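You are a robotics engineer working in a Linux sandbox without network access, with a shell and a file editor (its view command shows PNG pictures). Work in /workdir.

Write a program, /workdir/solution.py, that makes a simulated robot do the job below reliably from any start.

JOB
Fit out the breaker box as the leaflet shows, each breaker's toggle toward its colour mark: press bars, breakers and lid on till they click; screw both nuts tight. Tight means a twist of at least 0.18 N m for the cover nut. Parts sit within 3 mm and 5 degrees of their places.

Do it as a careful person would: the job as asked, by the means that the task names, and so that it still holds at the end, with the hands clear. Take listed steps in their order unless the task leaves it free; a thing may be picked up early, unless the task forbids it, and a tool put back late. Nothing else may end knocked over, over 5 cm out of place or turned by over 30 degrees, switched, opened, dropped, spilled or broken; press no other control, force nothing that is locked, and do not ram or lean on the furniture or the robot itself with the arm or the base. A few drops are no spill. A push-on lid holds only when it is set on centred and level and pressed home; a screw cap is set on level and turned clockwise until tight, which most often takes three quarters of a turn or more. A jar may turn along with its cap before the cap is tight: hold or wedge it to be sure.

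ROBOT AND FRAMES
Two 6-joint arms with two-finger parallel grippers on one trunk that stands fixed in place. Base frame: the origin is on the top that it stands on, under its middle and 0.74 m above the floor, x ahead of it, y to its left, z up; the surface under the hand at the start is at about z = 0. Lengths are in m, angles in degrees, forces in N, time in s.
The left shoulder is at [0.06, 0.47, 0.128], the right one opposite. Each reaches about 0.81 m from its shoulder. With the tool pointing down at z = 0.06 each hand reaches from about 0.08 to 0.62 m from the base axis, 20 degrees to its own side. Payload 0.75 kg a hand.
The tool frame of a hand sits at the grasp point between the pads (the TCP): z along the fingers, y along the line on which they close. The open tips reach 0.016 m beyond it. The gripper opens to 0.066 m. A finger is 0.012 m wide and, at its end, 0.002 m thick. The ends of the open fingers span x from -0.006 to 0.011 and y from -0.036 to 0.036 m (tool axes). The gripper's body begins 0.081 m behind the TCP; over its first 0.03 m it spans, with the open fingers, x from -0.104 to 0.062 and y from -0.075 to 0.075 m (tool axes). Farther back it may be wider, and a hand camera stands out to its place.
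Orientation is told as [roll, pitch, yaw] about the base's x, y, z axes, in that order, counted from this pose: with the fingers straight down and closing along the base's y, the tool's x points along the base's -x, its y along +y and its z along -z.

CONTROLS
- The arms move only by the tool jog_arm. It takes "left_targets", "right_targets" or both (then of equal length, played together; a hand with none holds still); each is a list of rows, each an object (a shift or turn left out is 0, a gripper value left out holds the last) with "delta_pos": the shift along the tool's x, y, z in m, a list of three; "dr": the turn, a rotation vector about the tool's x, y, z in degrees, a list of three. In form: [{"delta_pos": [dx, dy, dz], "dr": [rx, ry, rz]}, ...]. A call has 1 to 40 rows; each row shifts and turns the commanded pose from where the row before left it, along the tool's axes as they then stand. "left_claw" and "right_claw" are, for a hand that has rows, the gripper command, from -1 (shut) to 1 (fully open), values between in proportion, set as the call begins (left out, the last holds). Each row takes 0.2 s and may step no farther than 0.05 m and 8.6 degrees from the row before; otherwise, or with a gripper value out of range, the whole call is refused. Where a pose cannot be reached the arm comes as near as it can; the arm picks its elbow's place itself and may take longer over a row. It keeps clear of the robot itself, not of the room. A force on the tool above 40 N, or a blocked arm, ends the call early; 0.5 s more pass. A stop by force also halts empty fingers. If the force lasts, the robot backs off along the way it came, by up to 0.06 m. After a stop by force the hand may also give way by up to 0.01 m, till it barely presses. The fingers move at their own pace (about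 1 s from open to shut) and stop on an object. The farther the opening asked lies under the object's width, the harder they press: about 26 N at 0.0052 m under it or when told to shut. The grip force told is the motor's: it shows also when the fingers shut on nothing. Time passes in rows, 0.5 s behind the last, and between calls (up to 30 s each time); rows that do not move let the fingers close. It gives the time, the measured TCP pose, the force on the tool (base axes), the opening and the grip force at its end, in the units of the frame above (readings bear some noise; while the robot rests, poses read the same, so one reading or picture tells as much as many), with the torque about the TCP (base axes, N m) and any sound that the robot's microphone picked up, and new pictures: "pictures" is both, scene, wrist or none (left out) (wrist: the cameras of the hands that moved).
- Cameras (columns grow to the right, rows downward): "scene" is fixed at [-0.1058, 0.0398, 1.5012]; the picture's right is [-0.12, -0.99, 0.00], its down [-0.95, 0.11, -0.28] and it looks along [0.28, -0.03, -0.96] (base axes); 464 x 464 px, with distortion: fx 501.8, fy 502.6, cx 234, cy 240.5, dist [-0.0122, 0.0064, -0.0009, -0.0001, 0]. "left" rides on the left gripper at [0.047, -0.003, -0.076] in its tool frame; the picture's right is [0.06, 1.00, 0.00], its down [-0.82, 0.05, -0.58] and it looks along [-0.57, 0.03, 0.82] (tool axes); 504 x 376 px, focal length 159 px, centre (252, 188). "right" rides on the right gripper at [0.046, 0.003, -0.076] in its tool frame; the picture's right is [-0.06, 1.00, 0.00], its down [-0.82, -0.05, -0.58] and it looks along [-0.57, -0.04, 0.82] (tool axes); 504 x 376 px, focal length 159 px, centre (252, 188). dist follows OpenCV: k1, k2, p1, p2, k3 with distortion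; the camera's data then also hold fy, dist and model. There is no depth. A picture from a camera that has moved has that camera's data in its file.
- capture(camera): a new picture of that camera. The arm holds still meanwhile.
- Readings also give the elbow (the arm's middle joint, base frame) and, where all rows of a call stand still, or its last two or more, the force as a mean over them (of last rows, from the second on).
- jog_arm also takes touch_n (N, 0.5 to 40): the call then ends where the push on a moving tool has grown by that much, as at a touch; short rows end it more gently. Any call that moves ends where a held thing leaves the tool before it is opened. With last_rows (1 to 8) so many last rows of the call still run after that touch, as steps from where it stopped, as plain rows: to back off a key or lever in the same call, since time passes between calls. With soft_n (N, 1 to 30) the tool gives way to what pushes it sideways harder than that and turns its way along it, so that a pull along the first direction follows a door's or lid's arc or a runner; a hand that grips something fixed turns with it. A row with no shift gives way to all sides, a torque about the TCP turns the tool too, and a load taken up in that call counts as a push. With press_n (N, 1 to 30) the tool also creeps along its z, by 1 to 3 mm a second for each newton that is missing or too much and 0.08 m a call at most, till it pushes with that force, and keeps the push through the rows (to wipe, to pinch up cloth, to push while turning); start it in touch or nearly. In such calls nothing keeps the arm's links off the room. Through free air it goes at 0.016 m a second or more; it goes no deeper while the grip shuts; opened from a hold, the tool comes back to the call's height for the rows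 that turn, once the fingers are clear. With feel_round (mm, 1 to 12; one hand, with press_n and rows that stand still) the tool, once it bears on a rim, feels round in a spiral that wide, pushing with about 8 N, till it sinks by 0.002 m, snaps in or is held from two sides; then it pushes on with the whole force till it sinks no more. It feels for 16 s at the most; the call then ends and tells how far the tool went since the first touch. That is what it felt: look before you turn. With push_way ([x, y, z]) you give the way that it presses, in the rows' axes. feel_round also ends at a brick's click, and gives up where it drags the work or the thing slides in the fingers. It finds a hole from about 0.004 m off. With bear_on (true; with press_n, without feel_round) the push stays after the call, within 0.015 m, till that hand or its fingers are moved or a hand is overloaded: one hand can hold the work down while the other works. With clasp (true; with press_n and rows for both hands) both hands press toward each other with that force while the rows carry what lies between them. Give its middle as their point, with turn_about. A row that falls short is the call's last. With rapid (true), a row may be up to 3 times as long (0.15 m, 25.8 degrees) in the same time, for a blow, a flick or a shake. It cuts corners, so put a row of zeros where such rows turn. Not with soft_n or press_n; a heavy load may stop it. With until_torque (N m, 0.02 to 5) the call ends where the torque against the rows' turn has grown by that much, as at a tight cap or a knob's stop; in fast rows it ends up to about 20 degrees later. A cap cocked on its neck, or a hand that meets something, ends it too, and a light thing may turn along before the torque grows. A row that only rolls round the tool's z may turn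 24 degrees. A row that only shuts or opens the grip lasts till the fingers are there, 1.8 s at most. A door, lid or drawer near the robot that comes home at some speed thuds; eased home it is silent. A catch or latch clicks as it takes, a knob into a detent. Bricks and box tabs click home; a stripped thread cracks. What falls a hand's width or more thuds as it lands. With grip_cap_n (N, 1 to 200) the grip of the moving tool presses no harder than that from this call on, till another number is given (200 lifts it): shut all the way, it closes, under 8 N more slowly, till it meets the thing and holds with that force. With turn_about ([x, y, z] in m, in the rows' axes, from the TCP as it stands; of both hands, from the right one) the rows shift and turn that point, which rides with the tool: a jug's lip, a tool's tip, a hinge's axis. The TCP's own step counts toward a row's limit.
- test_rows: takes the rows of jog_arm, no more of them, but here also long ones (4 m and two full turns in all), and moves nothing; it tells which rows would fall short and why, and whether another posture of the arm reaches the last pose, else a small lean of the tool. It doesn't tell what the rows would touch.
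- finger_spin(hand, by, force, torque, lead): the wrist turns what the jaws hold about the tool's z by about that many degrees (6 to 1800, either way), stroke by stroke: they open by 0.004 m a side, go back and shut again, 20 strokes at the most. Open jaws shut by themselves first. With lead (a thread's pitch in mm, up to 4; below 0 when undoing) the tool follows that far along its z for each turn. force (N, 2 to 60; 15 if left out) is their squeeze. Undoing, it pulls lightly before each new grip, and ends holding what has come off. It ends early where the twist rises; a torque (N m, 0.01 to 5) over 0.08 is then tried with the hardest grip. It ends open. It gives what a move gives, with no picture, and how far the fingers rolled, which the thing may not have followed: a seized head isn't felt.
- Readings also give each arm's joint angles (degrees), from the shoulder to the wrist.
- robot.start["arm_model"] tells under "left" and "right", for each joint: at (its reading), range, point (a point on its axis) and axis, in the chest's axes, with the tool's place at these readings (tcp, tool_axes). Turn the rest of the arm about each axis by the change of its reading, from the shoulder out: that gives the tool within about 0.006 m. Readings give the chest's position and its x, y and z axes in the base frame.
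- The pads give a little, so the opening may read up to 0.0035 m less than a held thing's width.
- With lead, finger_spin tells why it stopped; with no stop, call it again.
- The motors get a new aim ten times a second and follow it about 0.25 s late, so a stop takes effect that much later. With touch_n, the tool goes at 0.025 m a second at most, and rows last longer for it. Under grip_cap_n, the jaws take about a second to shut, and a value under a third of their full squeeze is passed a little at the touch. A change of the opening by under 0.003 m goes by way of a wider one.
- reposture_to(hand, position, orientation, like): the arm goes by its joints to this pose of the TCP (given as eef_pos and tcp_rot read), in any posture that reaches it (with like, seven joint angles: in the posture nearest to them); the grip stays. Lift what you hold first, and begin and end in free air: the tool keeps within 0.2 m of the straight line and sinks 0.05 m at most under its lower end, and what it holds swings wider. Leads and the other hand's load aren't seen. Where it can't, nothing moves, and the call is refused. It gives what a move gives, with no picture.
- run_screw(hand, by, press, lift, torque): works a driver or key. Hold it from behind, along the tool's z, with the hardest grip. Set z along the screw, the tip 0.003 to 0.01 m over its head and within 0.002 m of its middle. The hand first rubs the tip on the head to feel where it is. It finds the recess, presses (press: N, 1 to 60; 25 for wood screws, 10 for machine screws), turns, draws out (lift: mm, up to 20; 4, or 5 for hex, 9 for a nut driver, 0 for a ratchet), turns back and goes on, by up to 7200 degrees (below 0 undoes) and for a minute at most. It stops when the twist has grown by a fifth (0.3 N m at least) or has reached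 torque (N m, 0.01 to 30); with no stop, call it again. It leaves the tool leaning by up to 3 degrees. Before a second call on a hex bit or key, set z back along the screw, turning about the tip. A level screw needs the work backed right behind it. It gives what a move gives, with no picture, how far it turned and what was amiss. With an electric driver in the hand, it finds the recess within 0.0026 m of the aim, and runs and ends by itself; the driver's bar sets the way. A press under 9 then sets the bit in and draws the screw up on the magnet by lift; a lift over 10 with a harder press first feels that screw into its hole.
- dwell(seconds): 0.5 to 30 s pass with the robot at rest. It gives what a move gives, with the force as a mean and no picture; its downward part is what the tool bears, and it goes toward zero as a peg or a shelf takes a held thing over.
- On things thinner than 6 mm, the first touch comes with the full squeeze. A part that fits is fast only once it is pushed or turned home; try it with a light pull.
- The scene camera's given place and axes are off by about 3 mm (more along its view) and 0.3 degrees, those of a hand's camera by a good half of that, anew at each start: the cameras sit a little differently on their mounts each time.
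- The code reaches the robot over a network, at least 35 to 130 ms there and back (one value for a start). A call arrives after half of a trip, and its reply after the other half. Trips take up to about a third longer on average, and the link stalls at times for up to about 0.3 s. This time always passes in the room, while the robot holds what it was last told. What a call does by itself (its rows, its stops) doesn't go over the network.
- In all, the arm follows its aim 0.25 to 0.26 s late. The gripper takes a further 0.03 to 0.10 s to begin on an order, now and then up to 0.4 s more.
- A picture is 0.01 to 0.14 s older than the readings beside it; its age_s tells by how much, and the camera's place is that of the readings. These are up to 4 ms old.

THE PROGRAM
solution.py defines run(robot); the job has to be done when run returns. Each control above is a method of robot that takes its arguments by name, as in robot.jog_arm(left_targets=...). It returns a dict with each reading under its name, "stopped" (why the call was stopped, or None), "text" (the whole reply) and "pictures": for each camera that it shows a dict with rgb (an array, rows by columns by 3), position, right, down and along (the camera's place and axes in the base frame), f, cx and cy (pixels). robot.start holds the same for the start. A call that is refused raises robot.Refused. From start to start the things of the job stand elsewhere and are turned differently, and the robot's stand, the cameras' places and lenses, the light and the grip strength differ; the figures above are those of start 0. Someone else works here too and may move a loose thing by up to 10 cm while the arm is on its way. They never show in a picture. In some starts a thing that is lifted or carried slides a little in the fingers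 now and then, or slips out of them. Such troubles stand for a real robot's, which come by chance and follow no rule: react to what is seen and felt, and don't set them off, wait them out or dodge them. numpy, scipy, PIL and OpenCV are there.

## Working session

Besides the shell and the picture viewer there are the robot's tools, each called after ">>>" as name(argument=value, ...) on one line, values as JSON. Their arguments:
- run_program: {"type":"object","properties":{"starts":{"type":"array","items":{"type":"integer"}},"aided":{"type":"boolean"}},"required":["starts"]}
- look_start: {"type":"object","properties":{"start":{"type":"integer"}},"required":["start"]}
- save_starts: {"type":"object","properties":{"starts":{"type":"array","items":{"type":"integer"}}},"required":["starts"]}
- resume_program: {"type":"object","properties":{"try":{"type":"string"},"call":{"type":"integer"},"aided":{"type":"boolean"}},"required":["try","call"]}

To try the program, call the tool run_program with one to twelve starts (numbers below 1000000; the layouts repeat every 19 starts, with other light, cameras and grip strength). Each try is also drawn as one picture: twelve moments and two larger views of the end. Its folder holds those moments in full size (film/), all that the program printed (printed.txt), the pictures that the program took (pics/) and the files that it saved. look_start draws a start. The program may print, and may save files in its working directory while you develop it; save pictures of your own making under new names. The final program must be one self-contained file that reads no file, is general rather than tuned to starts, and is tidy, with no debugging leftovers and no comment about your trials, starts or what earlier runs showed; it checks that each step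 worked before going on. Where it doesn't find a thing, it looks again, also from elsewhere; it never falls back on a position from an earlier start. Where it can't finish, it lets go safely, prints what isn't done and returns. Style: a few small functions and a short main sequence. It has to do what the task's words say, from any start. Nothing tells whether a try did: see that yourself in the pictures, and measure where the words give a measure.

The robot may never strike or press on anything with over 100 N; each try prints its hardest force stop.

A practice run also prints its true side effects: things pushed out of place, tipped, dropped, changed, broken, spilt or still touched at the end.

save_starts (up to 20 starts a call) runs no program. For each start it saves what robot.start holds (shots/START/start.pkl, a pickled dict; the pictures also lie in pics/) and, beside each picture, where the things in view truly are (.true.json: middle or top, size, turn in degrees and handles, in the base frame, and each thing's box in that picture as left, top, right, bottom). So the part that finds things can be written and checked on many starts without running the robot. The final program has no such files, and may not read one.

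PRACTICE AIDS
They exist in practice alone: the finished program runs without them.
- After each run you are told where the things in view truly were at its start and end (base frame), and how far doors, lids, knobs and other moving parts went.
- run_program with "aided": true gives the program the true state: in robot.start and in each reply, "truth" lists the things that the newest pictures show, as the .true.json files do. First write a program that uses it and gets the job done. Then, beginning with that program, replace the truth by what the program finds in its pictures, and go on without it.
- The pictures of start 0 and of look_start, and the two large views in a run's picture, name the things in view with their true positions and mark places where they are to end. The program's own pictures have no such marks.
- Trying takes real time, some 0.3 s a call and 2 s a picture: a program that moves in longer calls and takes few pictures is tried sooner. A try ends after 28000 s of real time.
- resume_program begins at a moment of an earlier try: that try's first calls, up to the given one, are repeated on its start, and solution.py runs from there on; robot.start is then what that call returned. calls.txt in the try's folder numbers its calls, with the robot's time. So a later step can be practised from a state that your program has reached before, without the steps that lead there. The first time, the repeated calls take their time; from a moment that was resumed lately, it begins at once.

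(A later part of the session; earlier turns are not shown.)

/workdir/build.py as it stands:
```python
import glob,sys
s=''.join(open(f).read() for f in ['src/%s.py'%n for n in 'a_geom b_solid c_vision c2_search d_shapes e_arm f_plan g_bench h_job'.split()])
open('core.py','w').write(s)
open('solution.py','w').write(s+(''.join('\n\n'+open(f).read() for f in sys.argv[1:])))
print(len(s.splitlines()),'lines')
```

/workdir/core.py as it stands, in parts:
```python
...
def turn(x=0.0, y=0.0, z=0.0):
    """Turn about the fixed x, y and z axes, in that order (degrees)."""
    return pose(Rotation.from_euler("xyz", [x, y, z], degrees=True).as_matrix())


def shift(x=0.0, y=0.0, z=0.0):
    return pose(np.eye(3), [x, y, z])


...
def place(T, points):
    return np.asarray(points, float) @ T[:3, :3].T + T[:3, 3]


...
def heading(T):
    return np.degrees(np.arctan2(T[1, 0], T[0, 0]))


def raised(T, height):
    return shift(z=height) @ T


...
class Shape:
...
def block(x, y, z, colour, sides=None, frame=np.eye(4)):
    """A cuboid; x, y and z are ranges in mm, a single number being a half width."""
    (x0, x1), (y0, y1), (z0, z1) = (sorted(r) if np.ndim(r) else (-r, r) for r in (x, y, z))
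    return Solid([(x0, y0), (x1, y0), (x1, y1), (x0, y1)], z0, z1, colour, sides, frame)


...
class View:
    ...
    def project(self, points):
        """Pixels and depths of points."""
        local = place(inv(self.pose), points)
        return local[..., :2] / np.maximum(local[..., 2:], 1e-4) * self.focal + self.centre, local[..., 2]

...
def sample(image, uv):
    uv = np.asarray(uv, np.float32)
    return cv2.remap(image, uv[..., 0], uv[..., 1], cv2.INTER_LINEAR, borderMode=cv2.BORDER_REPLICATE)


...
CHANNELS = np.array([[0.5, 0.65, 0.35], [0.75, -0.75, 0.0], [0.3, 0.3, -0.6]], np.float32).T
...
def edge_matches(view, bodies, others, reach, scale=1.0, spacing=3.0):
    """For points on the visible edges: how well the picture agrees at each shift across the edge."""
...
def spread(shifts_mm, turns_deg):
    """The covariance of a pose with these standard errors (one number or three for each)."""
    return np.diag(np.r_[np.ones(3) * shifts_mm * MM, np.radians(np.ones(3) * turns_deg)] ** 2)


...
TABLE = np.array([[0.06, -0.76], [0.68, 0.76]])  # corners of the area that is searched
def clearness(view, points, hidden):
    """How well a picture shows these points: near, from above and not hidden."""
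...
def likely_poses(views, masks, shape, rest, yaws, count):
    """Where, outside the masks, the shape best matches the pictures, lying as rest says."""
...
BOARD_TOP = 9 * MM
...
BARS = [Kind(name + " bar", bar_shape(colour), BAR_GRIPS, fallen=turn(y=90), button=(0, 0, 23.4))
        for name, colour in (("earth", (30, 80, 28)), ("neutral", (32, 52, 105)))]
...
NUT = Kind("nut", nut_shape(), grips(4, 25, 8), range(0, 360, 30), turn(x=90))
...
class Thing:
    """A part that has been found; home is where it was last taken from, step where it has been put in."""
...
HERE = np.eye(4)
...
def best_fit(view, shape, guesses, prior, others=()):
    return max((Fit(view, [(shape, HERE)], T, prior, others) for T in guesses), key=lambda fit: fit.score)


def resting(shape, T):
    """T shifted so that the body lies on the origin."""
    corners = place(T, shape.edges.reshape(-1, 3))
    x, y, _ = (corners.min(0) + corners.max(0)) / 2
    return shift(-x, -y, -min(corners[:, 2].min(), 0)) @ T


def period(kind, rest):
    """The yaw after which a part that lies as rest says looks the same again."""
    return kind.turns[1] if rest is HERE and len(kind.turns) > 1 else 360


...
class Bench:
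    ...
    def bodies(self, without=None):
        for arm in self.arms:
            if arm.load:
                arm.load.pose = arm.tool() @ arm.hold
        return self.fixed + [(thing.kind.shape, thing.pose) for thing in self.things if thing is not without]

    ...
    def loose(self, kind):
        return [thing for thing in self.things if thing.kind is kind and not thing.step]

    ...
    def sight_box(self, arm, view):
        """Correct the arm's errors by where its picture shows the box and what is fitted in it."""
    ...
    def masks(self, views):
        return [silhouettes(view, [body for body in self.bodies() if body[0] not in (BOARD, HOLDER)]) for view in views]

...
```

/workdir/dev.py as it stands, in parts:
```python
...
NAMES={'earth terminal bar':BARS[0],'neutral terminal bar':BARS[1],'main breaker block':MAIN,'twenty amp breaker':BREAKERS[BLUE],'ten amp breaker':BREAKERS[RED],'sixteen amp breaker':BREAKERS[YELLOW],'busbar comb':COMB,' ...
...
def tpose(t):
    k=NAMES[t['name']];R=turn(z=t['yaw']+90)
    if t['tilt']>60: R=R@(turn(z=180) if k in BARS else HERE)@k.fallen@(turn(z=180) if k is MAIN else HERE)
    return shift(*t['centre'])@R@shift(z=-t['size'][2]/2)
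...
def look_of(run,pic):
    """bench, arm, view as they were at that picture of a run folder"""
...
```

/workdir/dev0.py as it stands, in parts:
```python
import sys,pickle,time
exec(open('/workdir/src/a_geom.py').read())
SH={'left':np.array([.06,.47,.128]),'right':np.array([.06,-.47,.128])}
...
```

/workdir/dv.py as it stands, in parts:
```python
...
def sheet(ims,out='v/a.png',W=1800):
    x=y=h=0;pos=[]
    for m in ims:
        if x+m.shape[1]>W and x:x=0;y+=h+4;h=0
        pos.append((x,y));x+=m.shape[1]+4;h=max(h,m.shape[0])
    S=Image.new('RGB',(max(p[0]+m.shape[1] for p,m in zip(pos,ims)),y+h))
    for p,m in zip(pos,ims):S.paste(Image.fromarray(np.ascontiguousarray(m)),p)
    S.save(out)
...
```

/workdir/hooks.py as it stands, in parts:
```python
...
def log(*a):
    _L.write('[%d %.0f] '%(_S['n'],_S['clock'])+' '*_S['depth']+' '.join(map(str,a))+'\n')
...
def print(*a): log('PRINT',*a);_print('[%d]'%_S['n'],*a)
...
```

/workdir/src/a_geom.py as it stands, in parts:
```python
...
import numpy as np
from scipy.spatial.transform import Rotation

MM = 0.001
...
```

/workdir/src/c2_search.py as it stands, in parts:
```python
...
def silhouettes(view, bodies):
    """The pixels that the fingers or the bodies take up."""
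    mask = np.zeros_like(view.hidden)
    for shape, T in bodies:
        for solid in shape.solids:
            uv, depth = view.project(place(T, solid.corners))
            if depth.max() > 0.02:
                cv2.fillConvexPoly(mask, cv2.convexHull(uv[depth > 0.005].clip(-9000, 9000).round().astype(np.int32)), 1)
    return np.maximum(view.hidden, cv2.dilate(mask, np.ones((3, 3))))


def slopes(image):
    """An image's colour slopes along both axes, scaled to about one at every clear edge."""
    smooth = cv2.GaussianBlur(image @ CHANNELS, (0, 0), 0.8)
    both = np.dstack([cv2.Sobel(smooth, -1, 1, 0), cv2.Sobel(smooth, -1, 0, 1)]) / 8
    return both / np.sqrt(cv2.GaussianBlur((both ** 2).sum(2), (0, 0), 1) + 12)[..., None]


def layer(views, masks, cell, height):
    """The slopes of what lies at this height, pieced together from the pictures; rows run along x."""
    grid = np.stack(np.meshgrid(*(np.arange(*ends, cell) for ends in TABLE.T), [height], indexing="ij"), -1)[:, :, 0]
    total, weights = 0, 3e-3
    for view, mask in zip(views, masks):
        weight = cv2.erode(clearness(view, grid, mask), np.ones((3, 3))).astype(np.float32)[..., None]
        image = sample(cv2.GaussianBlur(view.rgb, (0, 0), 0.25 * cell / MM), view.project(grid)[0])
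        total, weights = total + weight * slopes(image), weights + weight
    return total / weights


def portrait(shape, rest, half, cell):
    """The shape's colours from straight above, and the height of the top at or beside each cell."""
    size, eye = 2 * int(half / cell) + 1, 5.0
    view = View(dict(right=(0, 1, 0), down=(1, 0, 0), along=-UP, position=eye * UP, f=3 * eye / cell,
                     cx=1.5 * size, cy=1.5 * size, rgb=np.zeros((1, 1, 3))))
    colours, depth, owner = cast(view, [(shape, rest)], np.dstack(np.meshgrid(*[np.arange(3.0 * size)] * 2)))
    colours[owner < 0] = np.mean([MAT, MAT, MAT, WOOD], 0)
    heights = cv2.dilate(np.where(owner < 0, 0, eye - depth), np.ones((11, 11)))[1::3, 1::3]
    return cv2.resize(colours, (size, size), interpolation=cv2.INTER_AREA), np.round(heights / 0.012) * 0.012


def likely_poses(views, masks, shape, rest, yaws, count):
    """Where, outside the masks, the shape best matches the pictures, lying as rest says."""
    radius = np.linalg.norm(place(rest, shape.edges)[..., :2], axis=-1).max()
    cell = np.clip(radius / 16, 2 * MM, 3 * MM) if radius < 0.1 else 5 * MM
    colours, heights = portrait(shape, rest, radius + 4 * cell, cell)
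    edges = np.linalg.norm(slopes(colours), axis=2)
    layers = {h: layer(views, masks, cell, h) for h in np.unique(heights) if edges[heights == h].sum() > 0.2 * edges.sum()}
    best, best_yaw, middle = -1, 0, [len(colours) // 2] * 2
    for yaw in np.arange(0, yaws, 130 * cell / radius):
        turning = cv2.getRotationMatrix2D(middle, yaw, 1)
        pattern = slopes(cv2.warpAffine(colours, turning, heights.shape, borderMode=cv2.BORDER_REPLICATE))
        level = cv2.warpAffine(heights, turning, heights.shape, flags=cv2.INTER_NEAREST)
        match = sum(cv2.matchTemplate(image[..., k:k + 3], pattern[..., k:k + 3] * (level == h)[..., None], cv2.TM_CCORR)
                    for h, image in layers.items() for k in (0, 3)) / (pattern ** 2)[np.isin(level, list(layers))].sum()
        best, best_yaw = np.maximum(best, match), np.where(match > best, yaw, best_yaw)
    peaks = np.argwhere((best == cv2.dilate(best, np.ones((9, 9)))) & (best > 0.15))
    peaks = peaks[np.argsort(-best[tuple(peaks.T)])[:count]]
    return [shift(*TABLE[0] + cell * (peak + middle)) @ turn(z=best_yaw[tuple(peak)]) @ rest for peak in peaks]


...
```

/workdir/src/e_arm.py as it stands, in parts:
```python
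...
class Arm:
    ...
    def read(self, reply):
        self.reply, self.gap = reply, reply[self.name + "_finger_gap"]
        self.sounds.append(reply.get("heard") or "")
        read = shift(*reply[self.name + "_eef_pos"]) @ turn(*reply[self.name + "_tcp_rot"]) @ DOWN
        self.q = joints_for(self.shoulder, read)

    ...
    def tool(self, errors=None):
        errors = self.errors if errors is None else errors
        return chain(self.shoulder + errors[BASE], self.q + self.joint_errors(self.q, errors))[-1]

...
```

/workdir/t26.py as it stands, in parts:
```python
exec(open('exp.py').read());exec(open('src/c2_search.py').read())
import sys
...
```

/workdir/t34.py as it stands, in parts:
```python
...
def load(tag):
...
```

View /workdir/v/a.png

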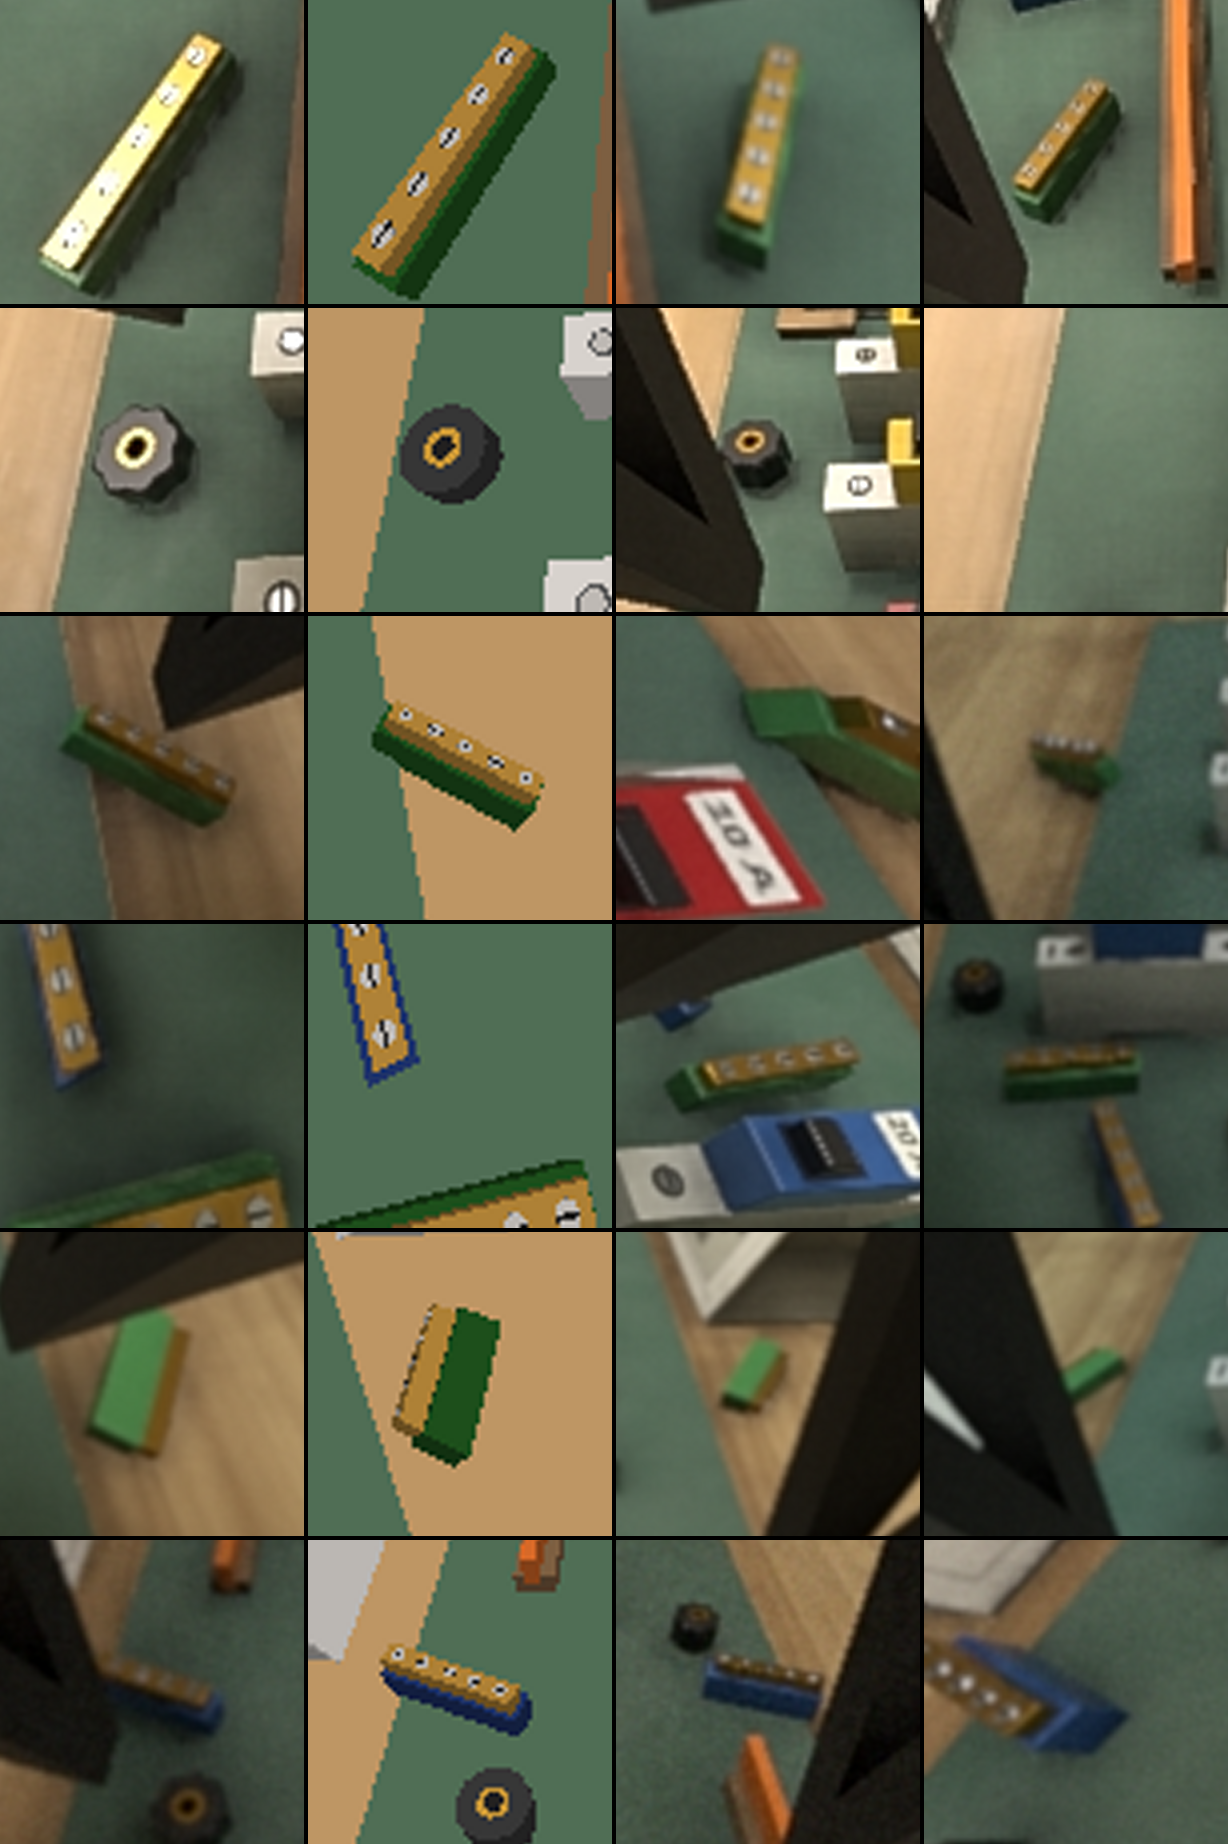

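```bash
cd /workdir; cat > t36.py <<'EOF'
exec(open('t34.py').read().split("if __name__")[0])
if os.path.exists('try.py'): exec(open('try.py').read())
for tag in sys.argv[1:]:
    b,views,tr=load(tag);o=[];t0=time.time()
    b.things=[Thing(NAMES[x['name']],tpose(x)) for x in tr if NAMES[x['name']] not in BARS+[NUT]];masks=b.masks(views)
    for kind in BARS+[NUT]:
        for t in [t for t in tr if NAMES[t['name']] is kind]:
            rest=HERE if t['tilt']<60 else kind.fallen
            P=likely_poses(views,masks,kind.shape,raised(resting(kind.shape,rest),.7*BOARD_TOP),period(kind,rest),60)
            d=[np.linalg.norm((place(T,[0,0,kind.shape.high[2]/2])-t['centre'])[:2]) for T in P]
            k=next((k for k in range(len(P)) if d[k]<.012),None)
            o.append('%s %s'%(kind.name[:5],'NONE' if k is None else '#%d d%.0f y%.0f'%(k,d[k]*1e3,0 if kind is NUT else (heading(P[k]@turn(z=90))-t['yaw']+90)%180-90)))
    print(tag,' | '.join(o),'%.0fs'%(time.time()-t0),flush=True)
EOF
cat > r36.sh <<'EOF'
export OMP_NUM_THREADS=1 OPENBLAS_NUM_THREADS=1; (python3 $1 017_start0 015_start2 015_start3 015_start4 015_start5 015_start7 > o1.txt 2>&1 & python3 $1 017_start1 015_start9 015_start12 015_start13 015_start17 015_start18 > o2.txt 2>&1; wait); cat o1.txt o2.txt
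EOF
sh r36.sh t36.py
```

```text
017_start0 earth #10 d5 y1 | neutr #7 d4 y-8 | nut #0 d1 y0 | nut #10 d6 y0 7s
015_start2 earth #0 d2 y-2 | neutr #4 d8 y1 | nut #0 d1 y0 | nut #1 d1 y0 5s
015_start3 earth #2 d2 y-4 | neutr #0 d6 y-0 | nut #0 d3 y0 | nut #1 d1 y0 5s
015_start4 earth #38 d3 y-4 | neutr #0 d1 y-2 | nut #1 d0 y0 | nut #0 d4 y0 5s
015_start5 earth #45 d4 y-5 | neutr #0 d1 y1 | nut #3 d0 y0 | nut #0 d2 y0 5s
015_start7 earth #0 d2 y-2 | neutr #1 d3 y3 | nut #1 d1 y0 | nut #0 d5 y0 5s
017_start1 earth #1 d2 y0 | neutr #0 d1 y-3 | nut #0 d1 y0 | nut #1 d4 y0 7s
015_start9 earth #2 d3 y-1 | neutr #0 d3 y-1 | nut #47 d8 y0 | nut #21 d8 y0 5s
015_start12 earth #0 d4 y4 | neutr #4 d5 y-3 | nut NONE | nut #0 d5 y0 4s
015_start13 earth #5 d4 y0 | neutr #0 d1 y-1 | nut #13 d8 y0 | nut #0 d2 y0 5s
015_start17 earth NONE | neutr #0 d2 y-2 | nut #5 d5 y0 | nut #4 d4 y0 9s
015_start18 earth #1 d4 y-3 | neutr #0 d2 y1 | nut #0 d4 y0 | nut #1 d9 y0 4s
```

```bash
cd /workdir; cat > try.py <<'EOF'
from scipy.ndimage import gaussian_filter
def rarity(view, mask):
    """For each pixel, how rare its colour is in the picture, from 0 to 1."""
    logs = np.log(cv2.GaussianBlur(view.rgb, (0, 0), 1) + 15)
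    bins = tuple(np.clip(logs @ CHANNELS * [3, 22, 22] + [-10, 20, 20], 0, 39).astype(int).transpose(2, 0, 1))
    counts = np.bincount(np.ravel_multi_index(bins, (40,) * 3).ravel(), 1 - mask.ravel(), 40 ** 3).reshape((40,) * 3)
    return (1 / (1 + (gaussian_filter(counts, 0.8)[bins] / 60) ** 2)).astype(np.float32)
EOF
cat > t37.py <<'EOF'
exec(open('t34.py').read().split("if __name__")[0]);exec(open('try.py').read())
ims=[]
for tag in sys.argv[1:]:
    b,views,tr=load(tag);b.things=[Thing(NAMES[x['name']],tpose(x)) for x in tr if NAMES[x['name']] not in BARS+[NUT]];masks=b.masks(views)
    grid=np.stack(np.meshgrid(*(np.arange(*e,.002) for e in TABLE.T),[.024],indexing='ij'),-1)[:,:,0];tot=rgb=0;W=3e-3
    for v,m in zip(views,masks):
        w=cv2.erode(clearness(v,grid,m),np.ones((3,3)));uv=v.project(grid)[0];tot=tot+w*sample(rarity(v,m),uv);rgb=rgb+w[...,None]*sample(v.rgb,uv);W=W+w
    ims+=[(rgb/W[...,None]).clip(0,255).astype(np.uint8),np.dstack([tot/W*255]*3).astype(np.uint8)]
sheet(ims,W=1540)
EOF
python3 t37.py 017_start0 015_start4 015_start9 015_start12 015_start17
```

```text
(no output)
```

View /workdir/v/a.png

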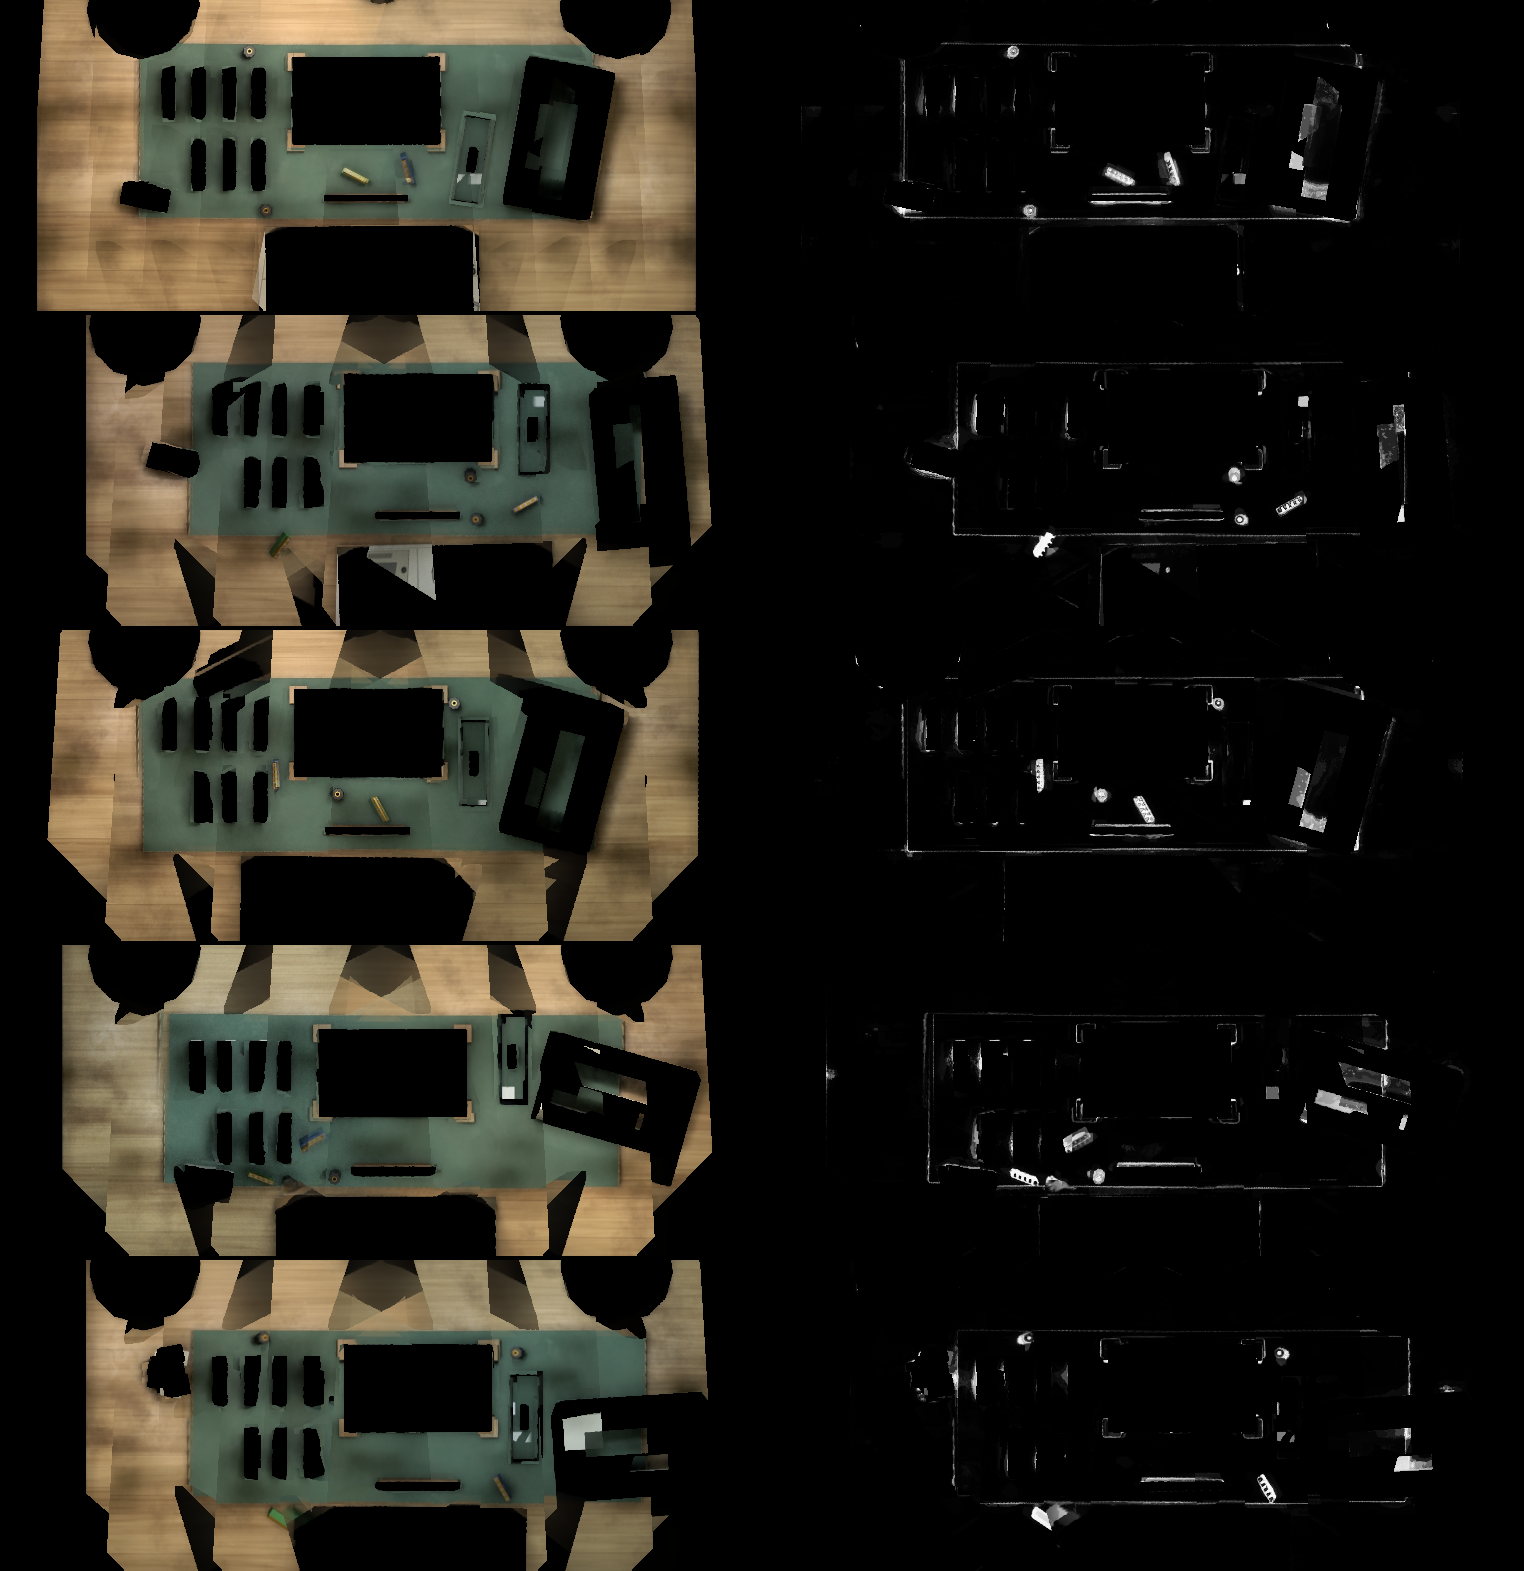

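```bash
cd /workdir; rm try.py; python3 - <<'EOF'
s=open('src/c2_search.py').read()
s=s.replace('''    """The pixels that the fingers or the bodies take up."""
    mask = np.zeros_like(view.hidden)
    for shape, T in bodies:
        for solid in shape.solids:
            uv, depth = view.project(place(T, solid.corners))
            if depth.max() > 0.02:
                cv2.fillConvexPoly(mask, cv2.convexHull(uv[depth > 0.005].clip(-9000, 9000).round().astype(np.int32)), 1)
''','''    """The pixels that the fingers or the bodies take up."""
    mask = np.zeros_like(view.hidden)
    for shape, T in bodies:
        for solid in shape.solids:
            uv, depth = view.project(place(T, np.linspace(solid.edges[:, 0], solid.edges[:, 1], 12).reshape(-1, 3)))
            if depth.max() > 0.02:
                cv2.fillConvexPoly(mask, cv2.convexHull(uv[depth > 0.005].clip(-9000, 9000).round().astype(np.int32)), 1)
''')
s=s.replace('''def layer(views, masks, cell, height):
    """The slopes of what lies at this height, pieced together from the pictures; rows run along x."""
''','''def rarity(view, mask):
    """How rare each pixel's colour is in the picture, from 0 to 1: small parts stand out by that."""
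    logs = np.log(cv2.GaussianBlur(view.rgb, (0, 0), 1) + 15) @ CHANNELS * [3, 22, 22] + [-10, 20, 20]
    bins = logs.clip(0, 39).astype(int) @ [1600, 40, 1]
    counts = gaussian_filter(np.bincount(bins.ravel(), 1 - mask.ravel(), 40 ** 3).reshape(40, 40, 40), 0.8)
    return np.float32(1 / (1 + (counts.ravel()[bins] / 60) ** 2))


def layer(views, masks, cell, height):
    """The slopes and the rarity of what lies at this height, pieced together from the pictures; rows run along x."""
''')
s=s.replace('''        image = sample(cv2.GaussianBlur(view.rgb, (0, 0), 0.25 * cell / MM), view.project(grid)[0])
        total, weights = total + weight * slopes(image), weights + weight
''','''        image = sample(np.dstack([cv2.GaussianBlur(view.rgb, (0, 0), 0.25 * cell / MM), rarity(view, mask)]), view.project(grid)[0])
        total, weights = total + weight * np.dstack([slopes(image), image[..., 3]]), weights + weight
''')
s=s.replace("smooth = cv2.GaussianBlur(image @ CHANNELS","smooth = cv2.GaussianBlur(image[..., :3] @ CHANNELS")
s=s.replace('''    """The shape's colours from straight above, and the height of the top at or beside each cell."""''','''    """The shape's colours and footprint from straight above, and the height of the top at or beside each cell."""''')
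s=s.replace('''    return cv2.resize(colours, (size, size), interpolation=cv2.INTER_AREA), np.round''','''    image = np.dstack([colours, owner == 0])
    return cv2.resize(image, (size, size), interpolation=cv2.INTER_AREA), np.round''')
s=s.replace('''        pattern = slopes(cv2.warpAffine(colours, turning, heights.shape, borderMode=cv2.BORDER_REPLICATE))
        level = cv2.warpAffine(heights, turning, heights.shape, flags=cv2.INTER_NEAREST)
        match = sum(cv2.matchTemplate(image[..., k:k + 3], pattern[..., k:k + 3] * (level == h)[..., None], cv2.TM_CCORR)
                    for h, image in layers.items() for k in (0, 3)) / (pattern ** 2)[np.isin(level, list(layers))].sum()
''','''        turned = cv2.warpAffine(colours, turning, heights.shape, borderMode=cv2.BORDER_REPLICATE)
        level = cv2.warpAffine(heights, turning, heights.shape, flags=cv2.INTER_NEAREST)
        outline, footprint = slopes(turned), turned[..., 3] * (radius < 0.04) / turned[..., 3].sum()
        pattern = np.dstack([outline / (outline ** 2)[np.isin(level, list(layers))].sum(), 0.5 * footprint])
        match = sum(cv2.matchTemplate(image[..., k], pattern[..., k] * (level == h)[..., None], cv2.TM_CCORR)
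                    for h, image in layers.items() for k in (slice(3), slice(3, 7)))
''')
open('src/c2_search.py','w').write(s)
s=open('src/a_geom.py').read()
s=s.replace("from scipy.spatial","from scipy.ndimage import gaussian_filter\nfrom scipy.spatial")
open('src/a_geom.py','w').write(s)
EOF
python3 build.py hooks.py; sh r36.sh t36.py
```

```text
1481 lines
017_start0 earth #0 d5 y1 | neutr #1 d3 y-8 | nut #0 d1 y0 | nut #1 d6 y0 8s
015_start2 earth #0 d2 y-2 | neutr #1 d6 y-8 | nut #0 d1 y0 | nut #1 d1 y0 6s
015_start3 earth #0 d2 y-4 | neutr #1 d4 y-0 | nut #0 d3 y0 | nut #2 d1 y0 6s
015_start4 earth #1 d8 y-14 | neutr #0 d1 y-2 | nut #3 d0 y0 | nut #0 d4 y0 6s
015_start5 earth #1 d7 y4 | neutr #0 d1 y1 | nut #0 d0 y0 | nut #1 d2 y0 6s
015_start7 earth #0 d2 y-2 | neutr #1 d3 y3 | nut #1 d1 y0 | nut #0 d5 y0 6s
017_start1 earth #0 d2 y0 | neutr #1 d1 y-3 | nut #1 d1 y0 | nut #0 d4 y0 8s
015_start9 earth #1 d3 y-1 | neutr #0 d3 y-1 | nut #8 d8 y0 | nut #0 d0 y0 6s
015_start12 earth #0 d4 y4 | neutr #1 d5 y-3 | nut NONE | nut #0 d5 y0 6s
015_start13 earth #1 d3 y0 | neutr #0 d1 y-1 | nut #2 d8 y0 | nut #0 d2 y0 6s
015_start17 earth NONE | neutr #0 d2 y-2 | nut #4 d5 y0 | nut NONE 11s
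015_start18 earth #1 d4 y-3 | neutr #0 d2 y1 | nut #0 d4 y0 | nut #1 d9 y0 6s
```

```bash
cd /workdir; cat > t38.py <<'EOF'
exec(open('dev.py').read())
def br(g,t,L,h):
    return Shape(*[block((sx*(85+g+a),sx*(85+g+b)),(sy*(145+g+c),sy*(145+g+d)),(0,h),(190,150,100)) for sx in(-1,1) for sy in(-1,1) for a,b,c,d in((0,t,-L,t),(-L,0,0,t))])
V=[look_of('017_start1',p) for p in (2,3,4,5,6,7,8,9)]
def sc(p):
    S=br(*p);r=[edge_matches(v,[(S,b.box)],b.fixed,2) for b,a,v in V];return np.concatenate([c[2][:,c[2].shape[1]//2] for c in r if c]).mean()
for b,a,v in V: b.sight_box(a,v)
p=[.5,8,25,10]
for it in range(2):
    for k,rng in((3,np.arange(5,16,1.)),(1,np.arange(5,12,1.)),(2,np.arange(18,34,2.)),(0,np.arange(0,2.1,.5))):
        s=[sc(p[:k]+[x]+p[k+1:]) for x in rng];p[k]=rng[np.argmax(s)]
    print(p,max(s))
for pic in (58,59,60,62):
    b,a,v=look_of('017_start0',pic);th=b.loose(BARS[0])[0];T=a.tool()@a.hold if a.load else th.pose
    print(pic,[round(float(best_fit(v,th.kind.shape,[T@shift(y=k*.0104)],spread(1,1),b.bodies(th)).score),2) for k in(-1,0,1)])
EOF
python3 t38.py
```

```text
[np.float64(0.5), np.float64(6.0), np.float64(26.0), np.float64(13.0)] 0.49465942
[np.float64(0.5), np.float64(6.0), np.float64(26.0), np.float64(13.0)] 0.49465942
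58 [0.36, 0.26, 0.2]
59 [0.39, 0.29, 0.24]
60 [0.29, 0.22, 0.22]
62 [0.31, 0.23, 0.18]
```

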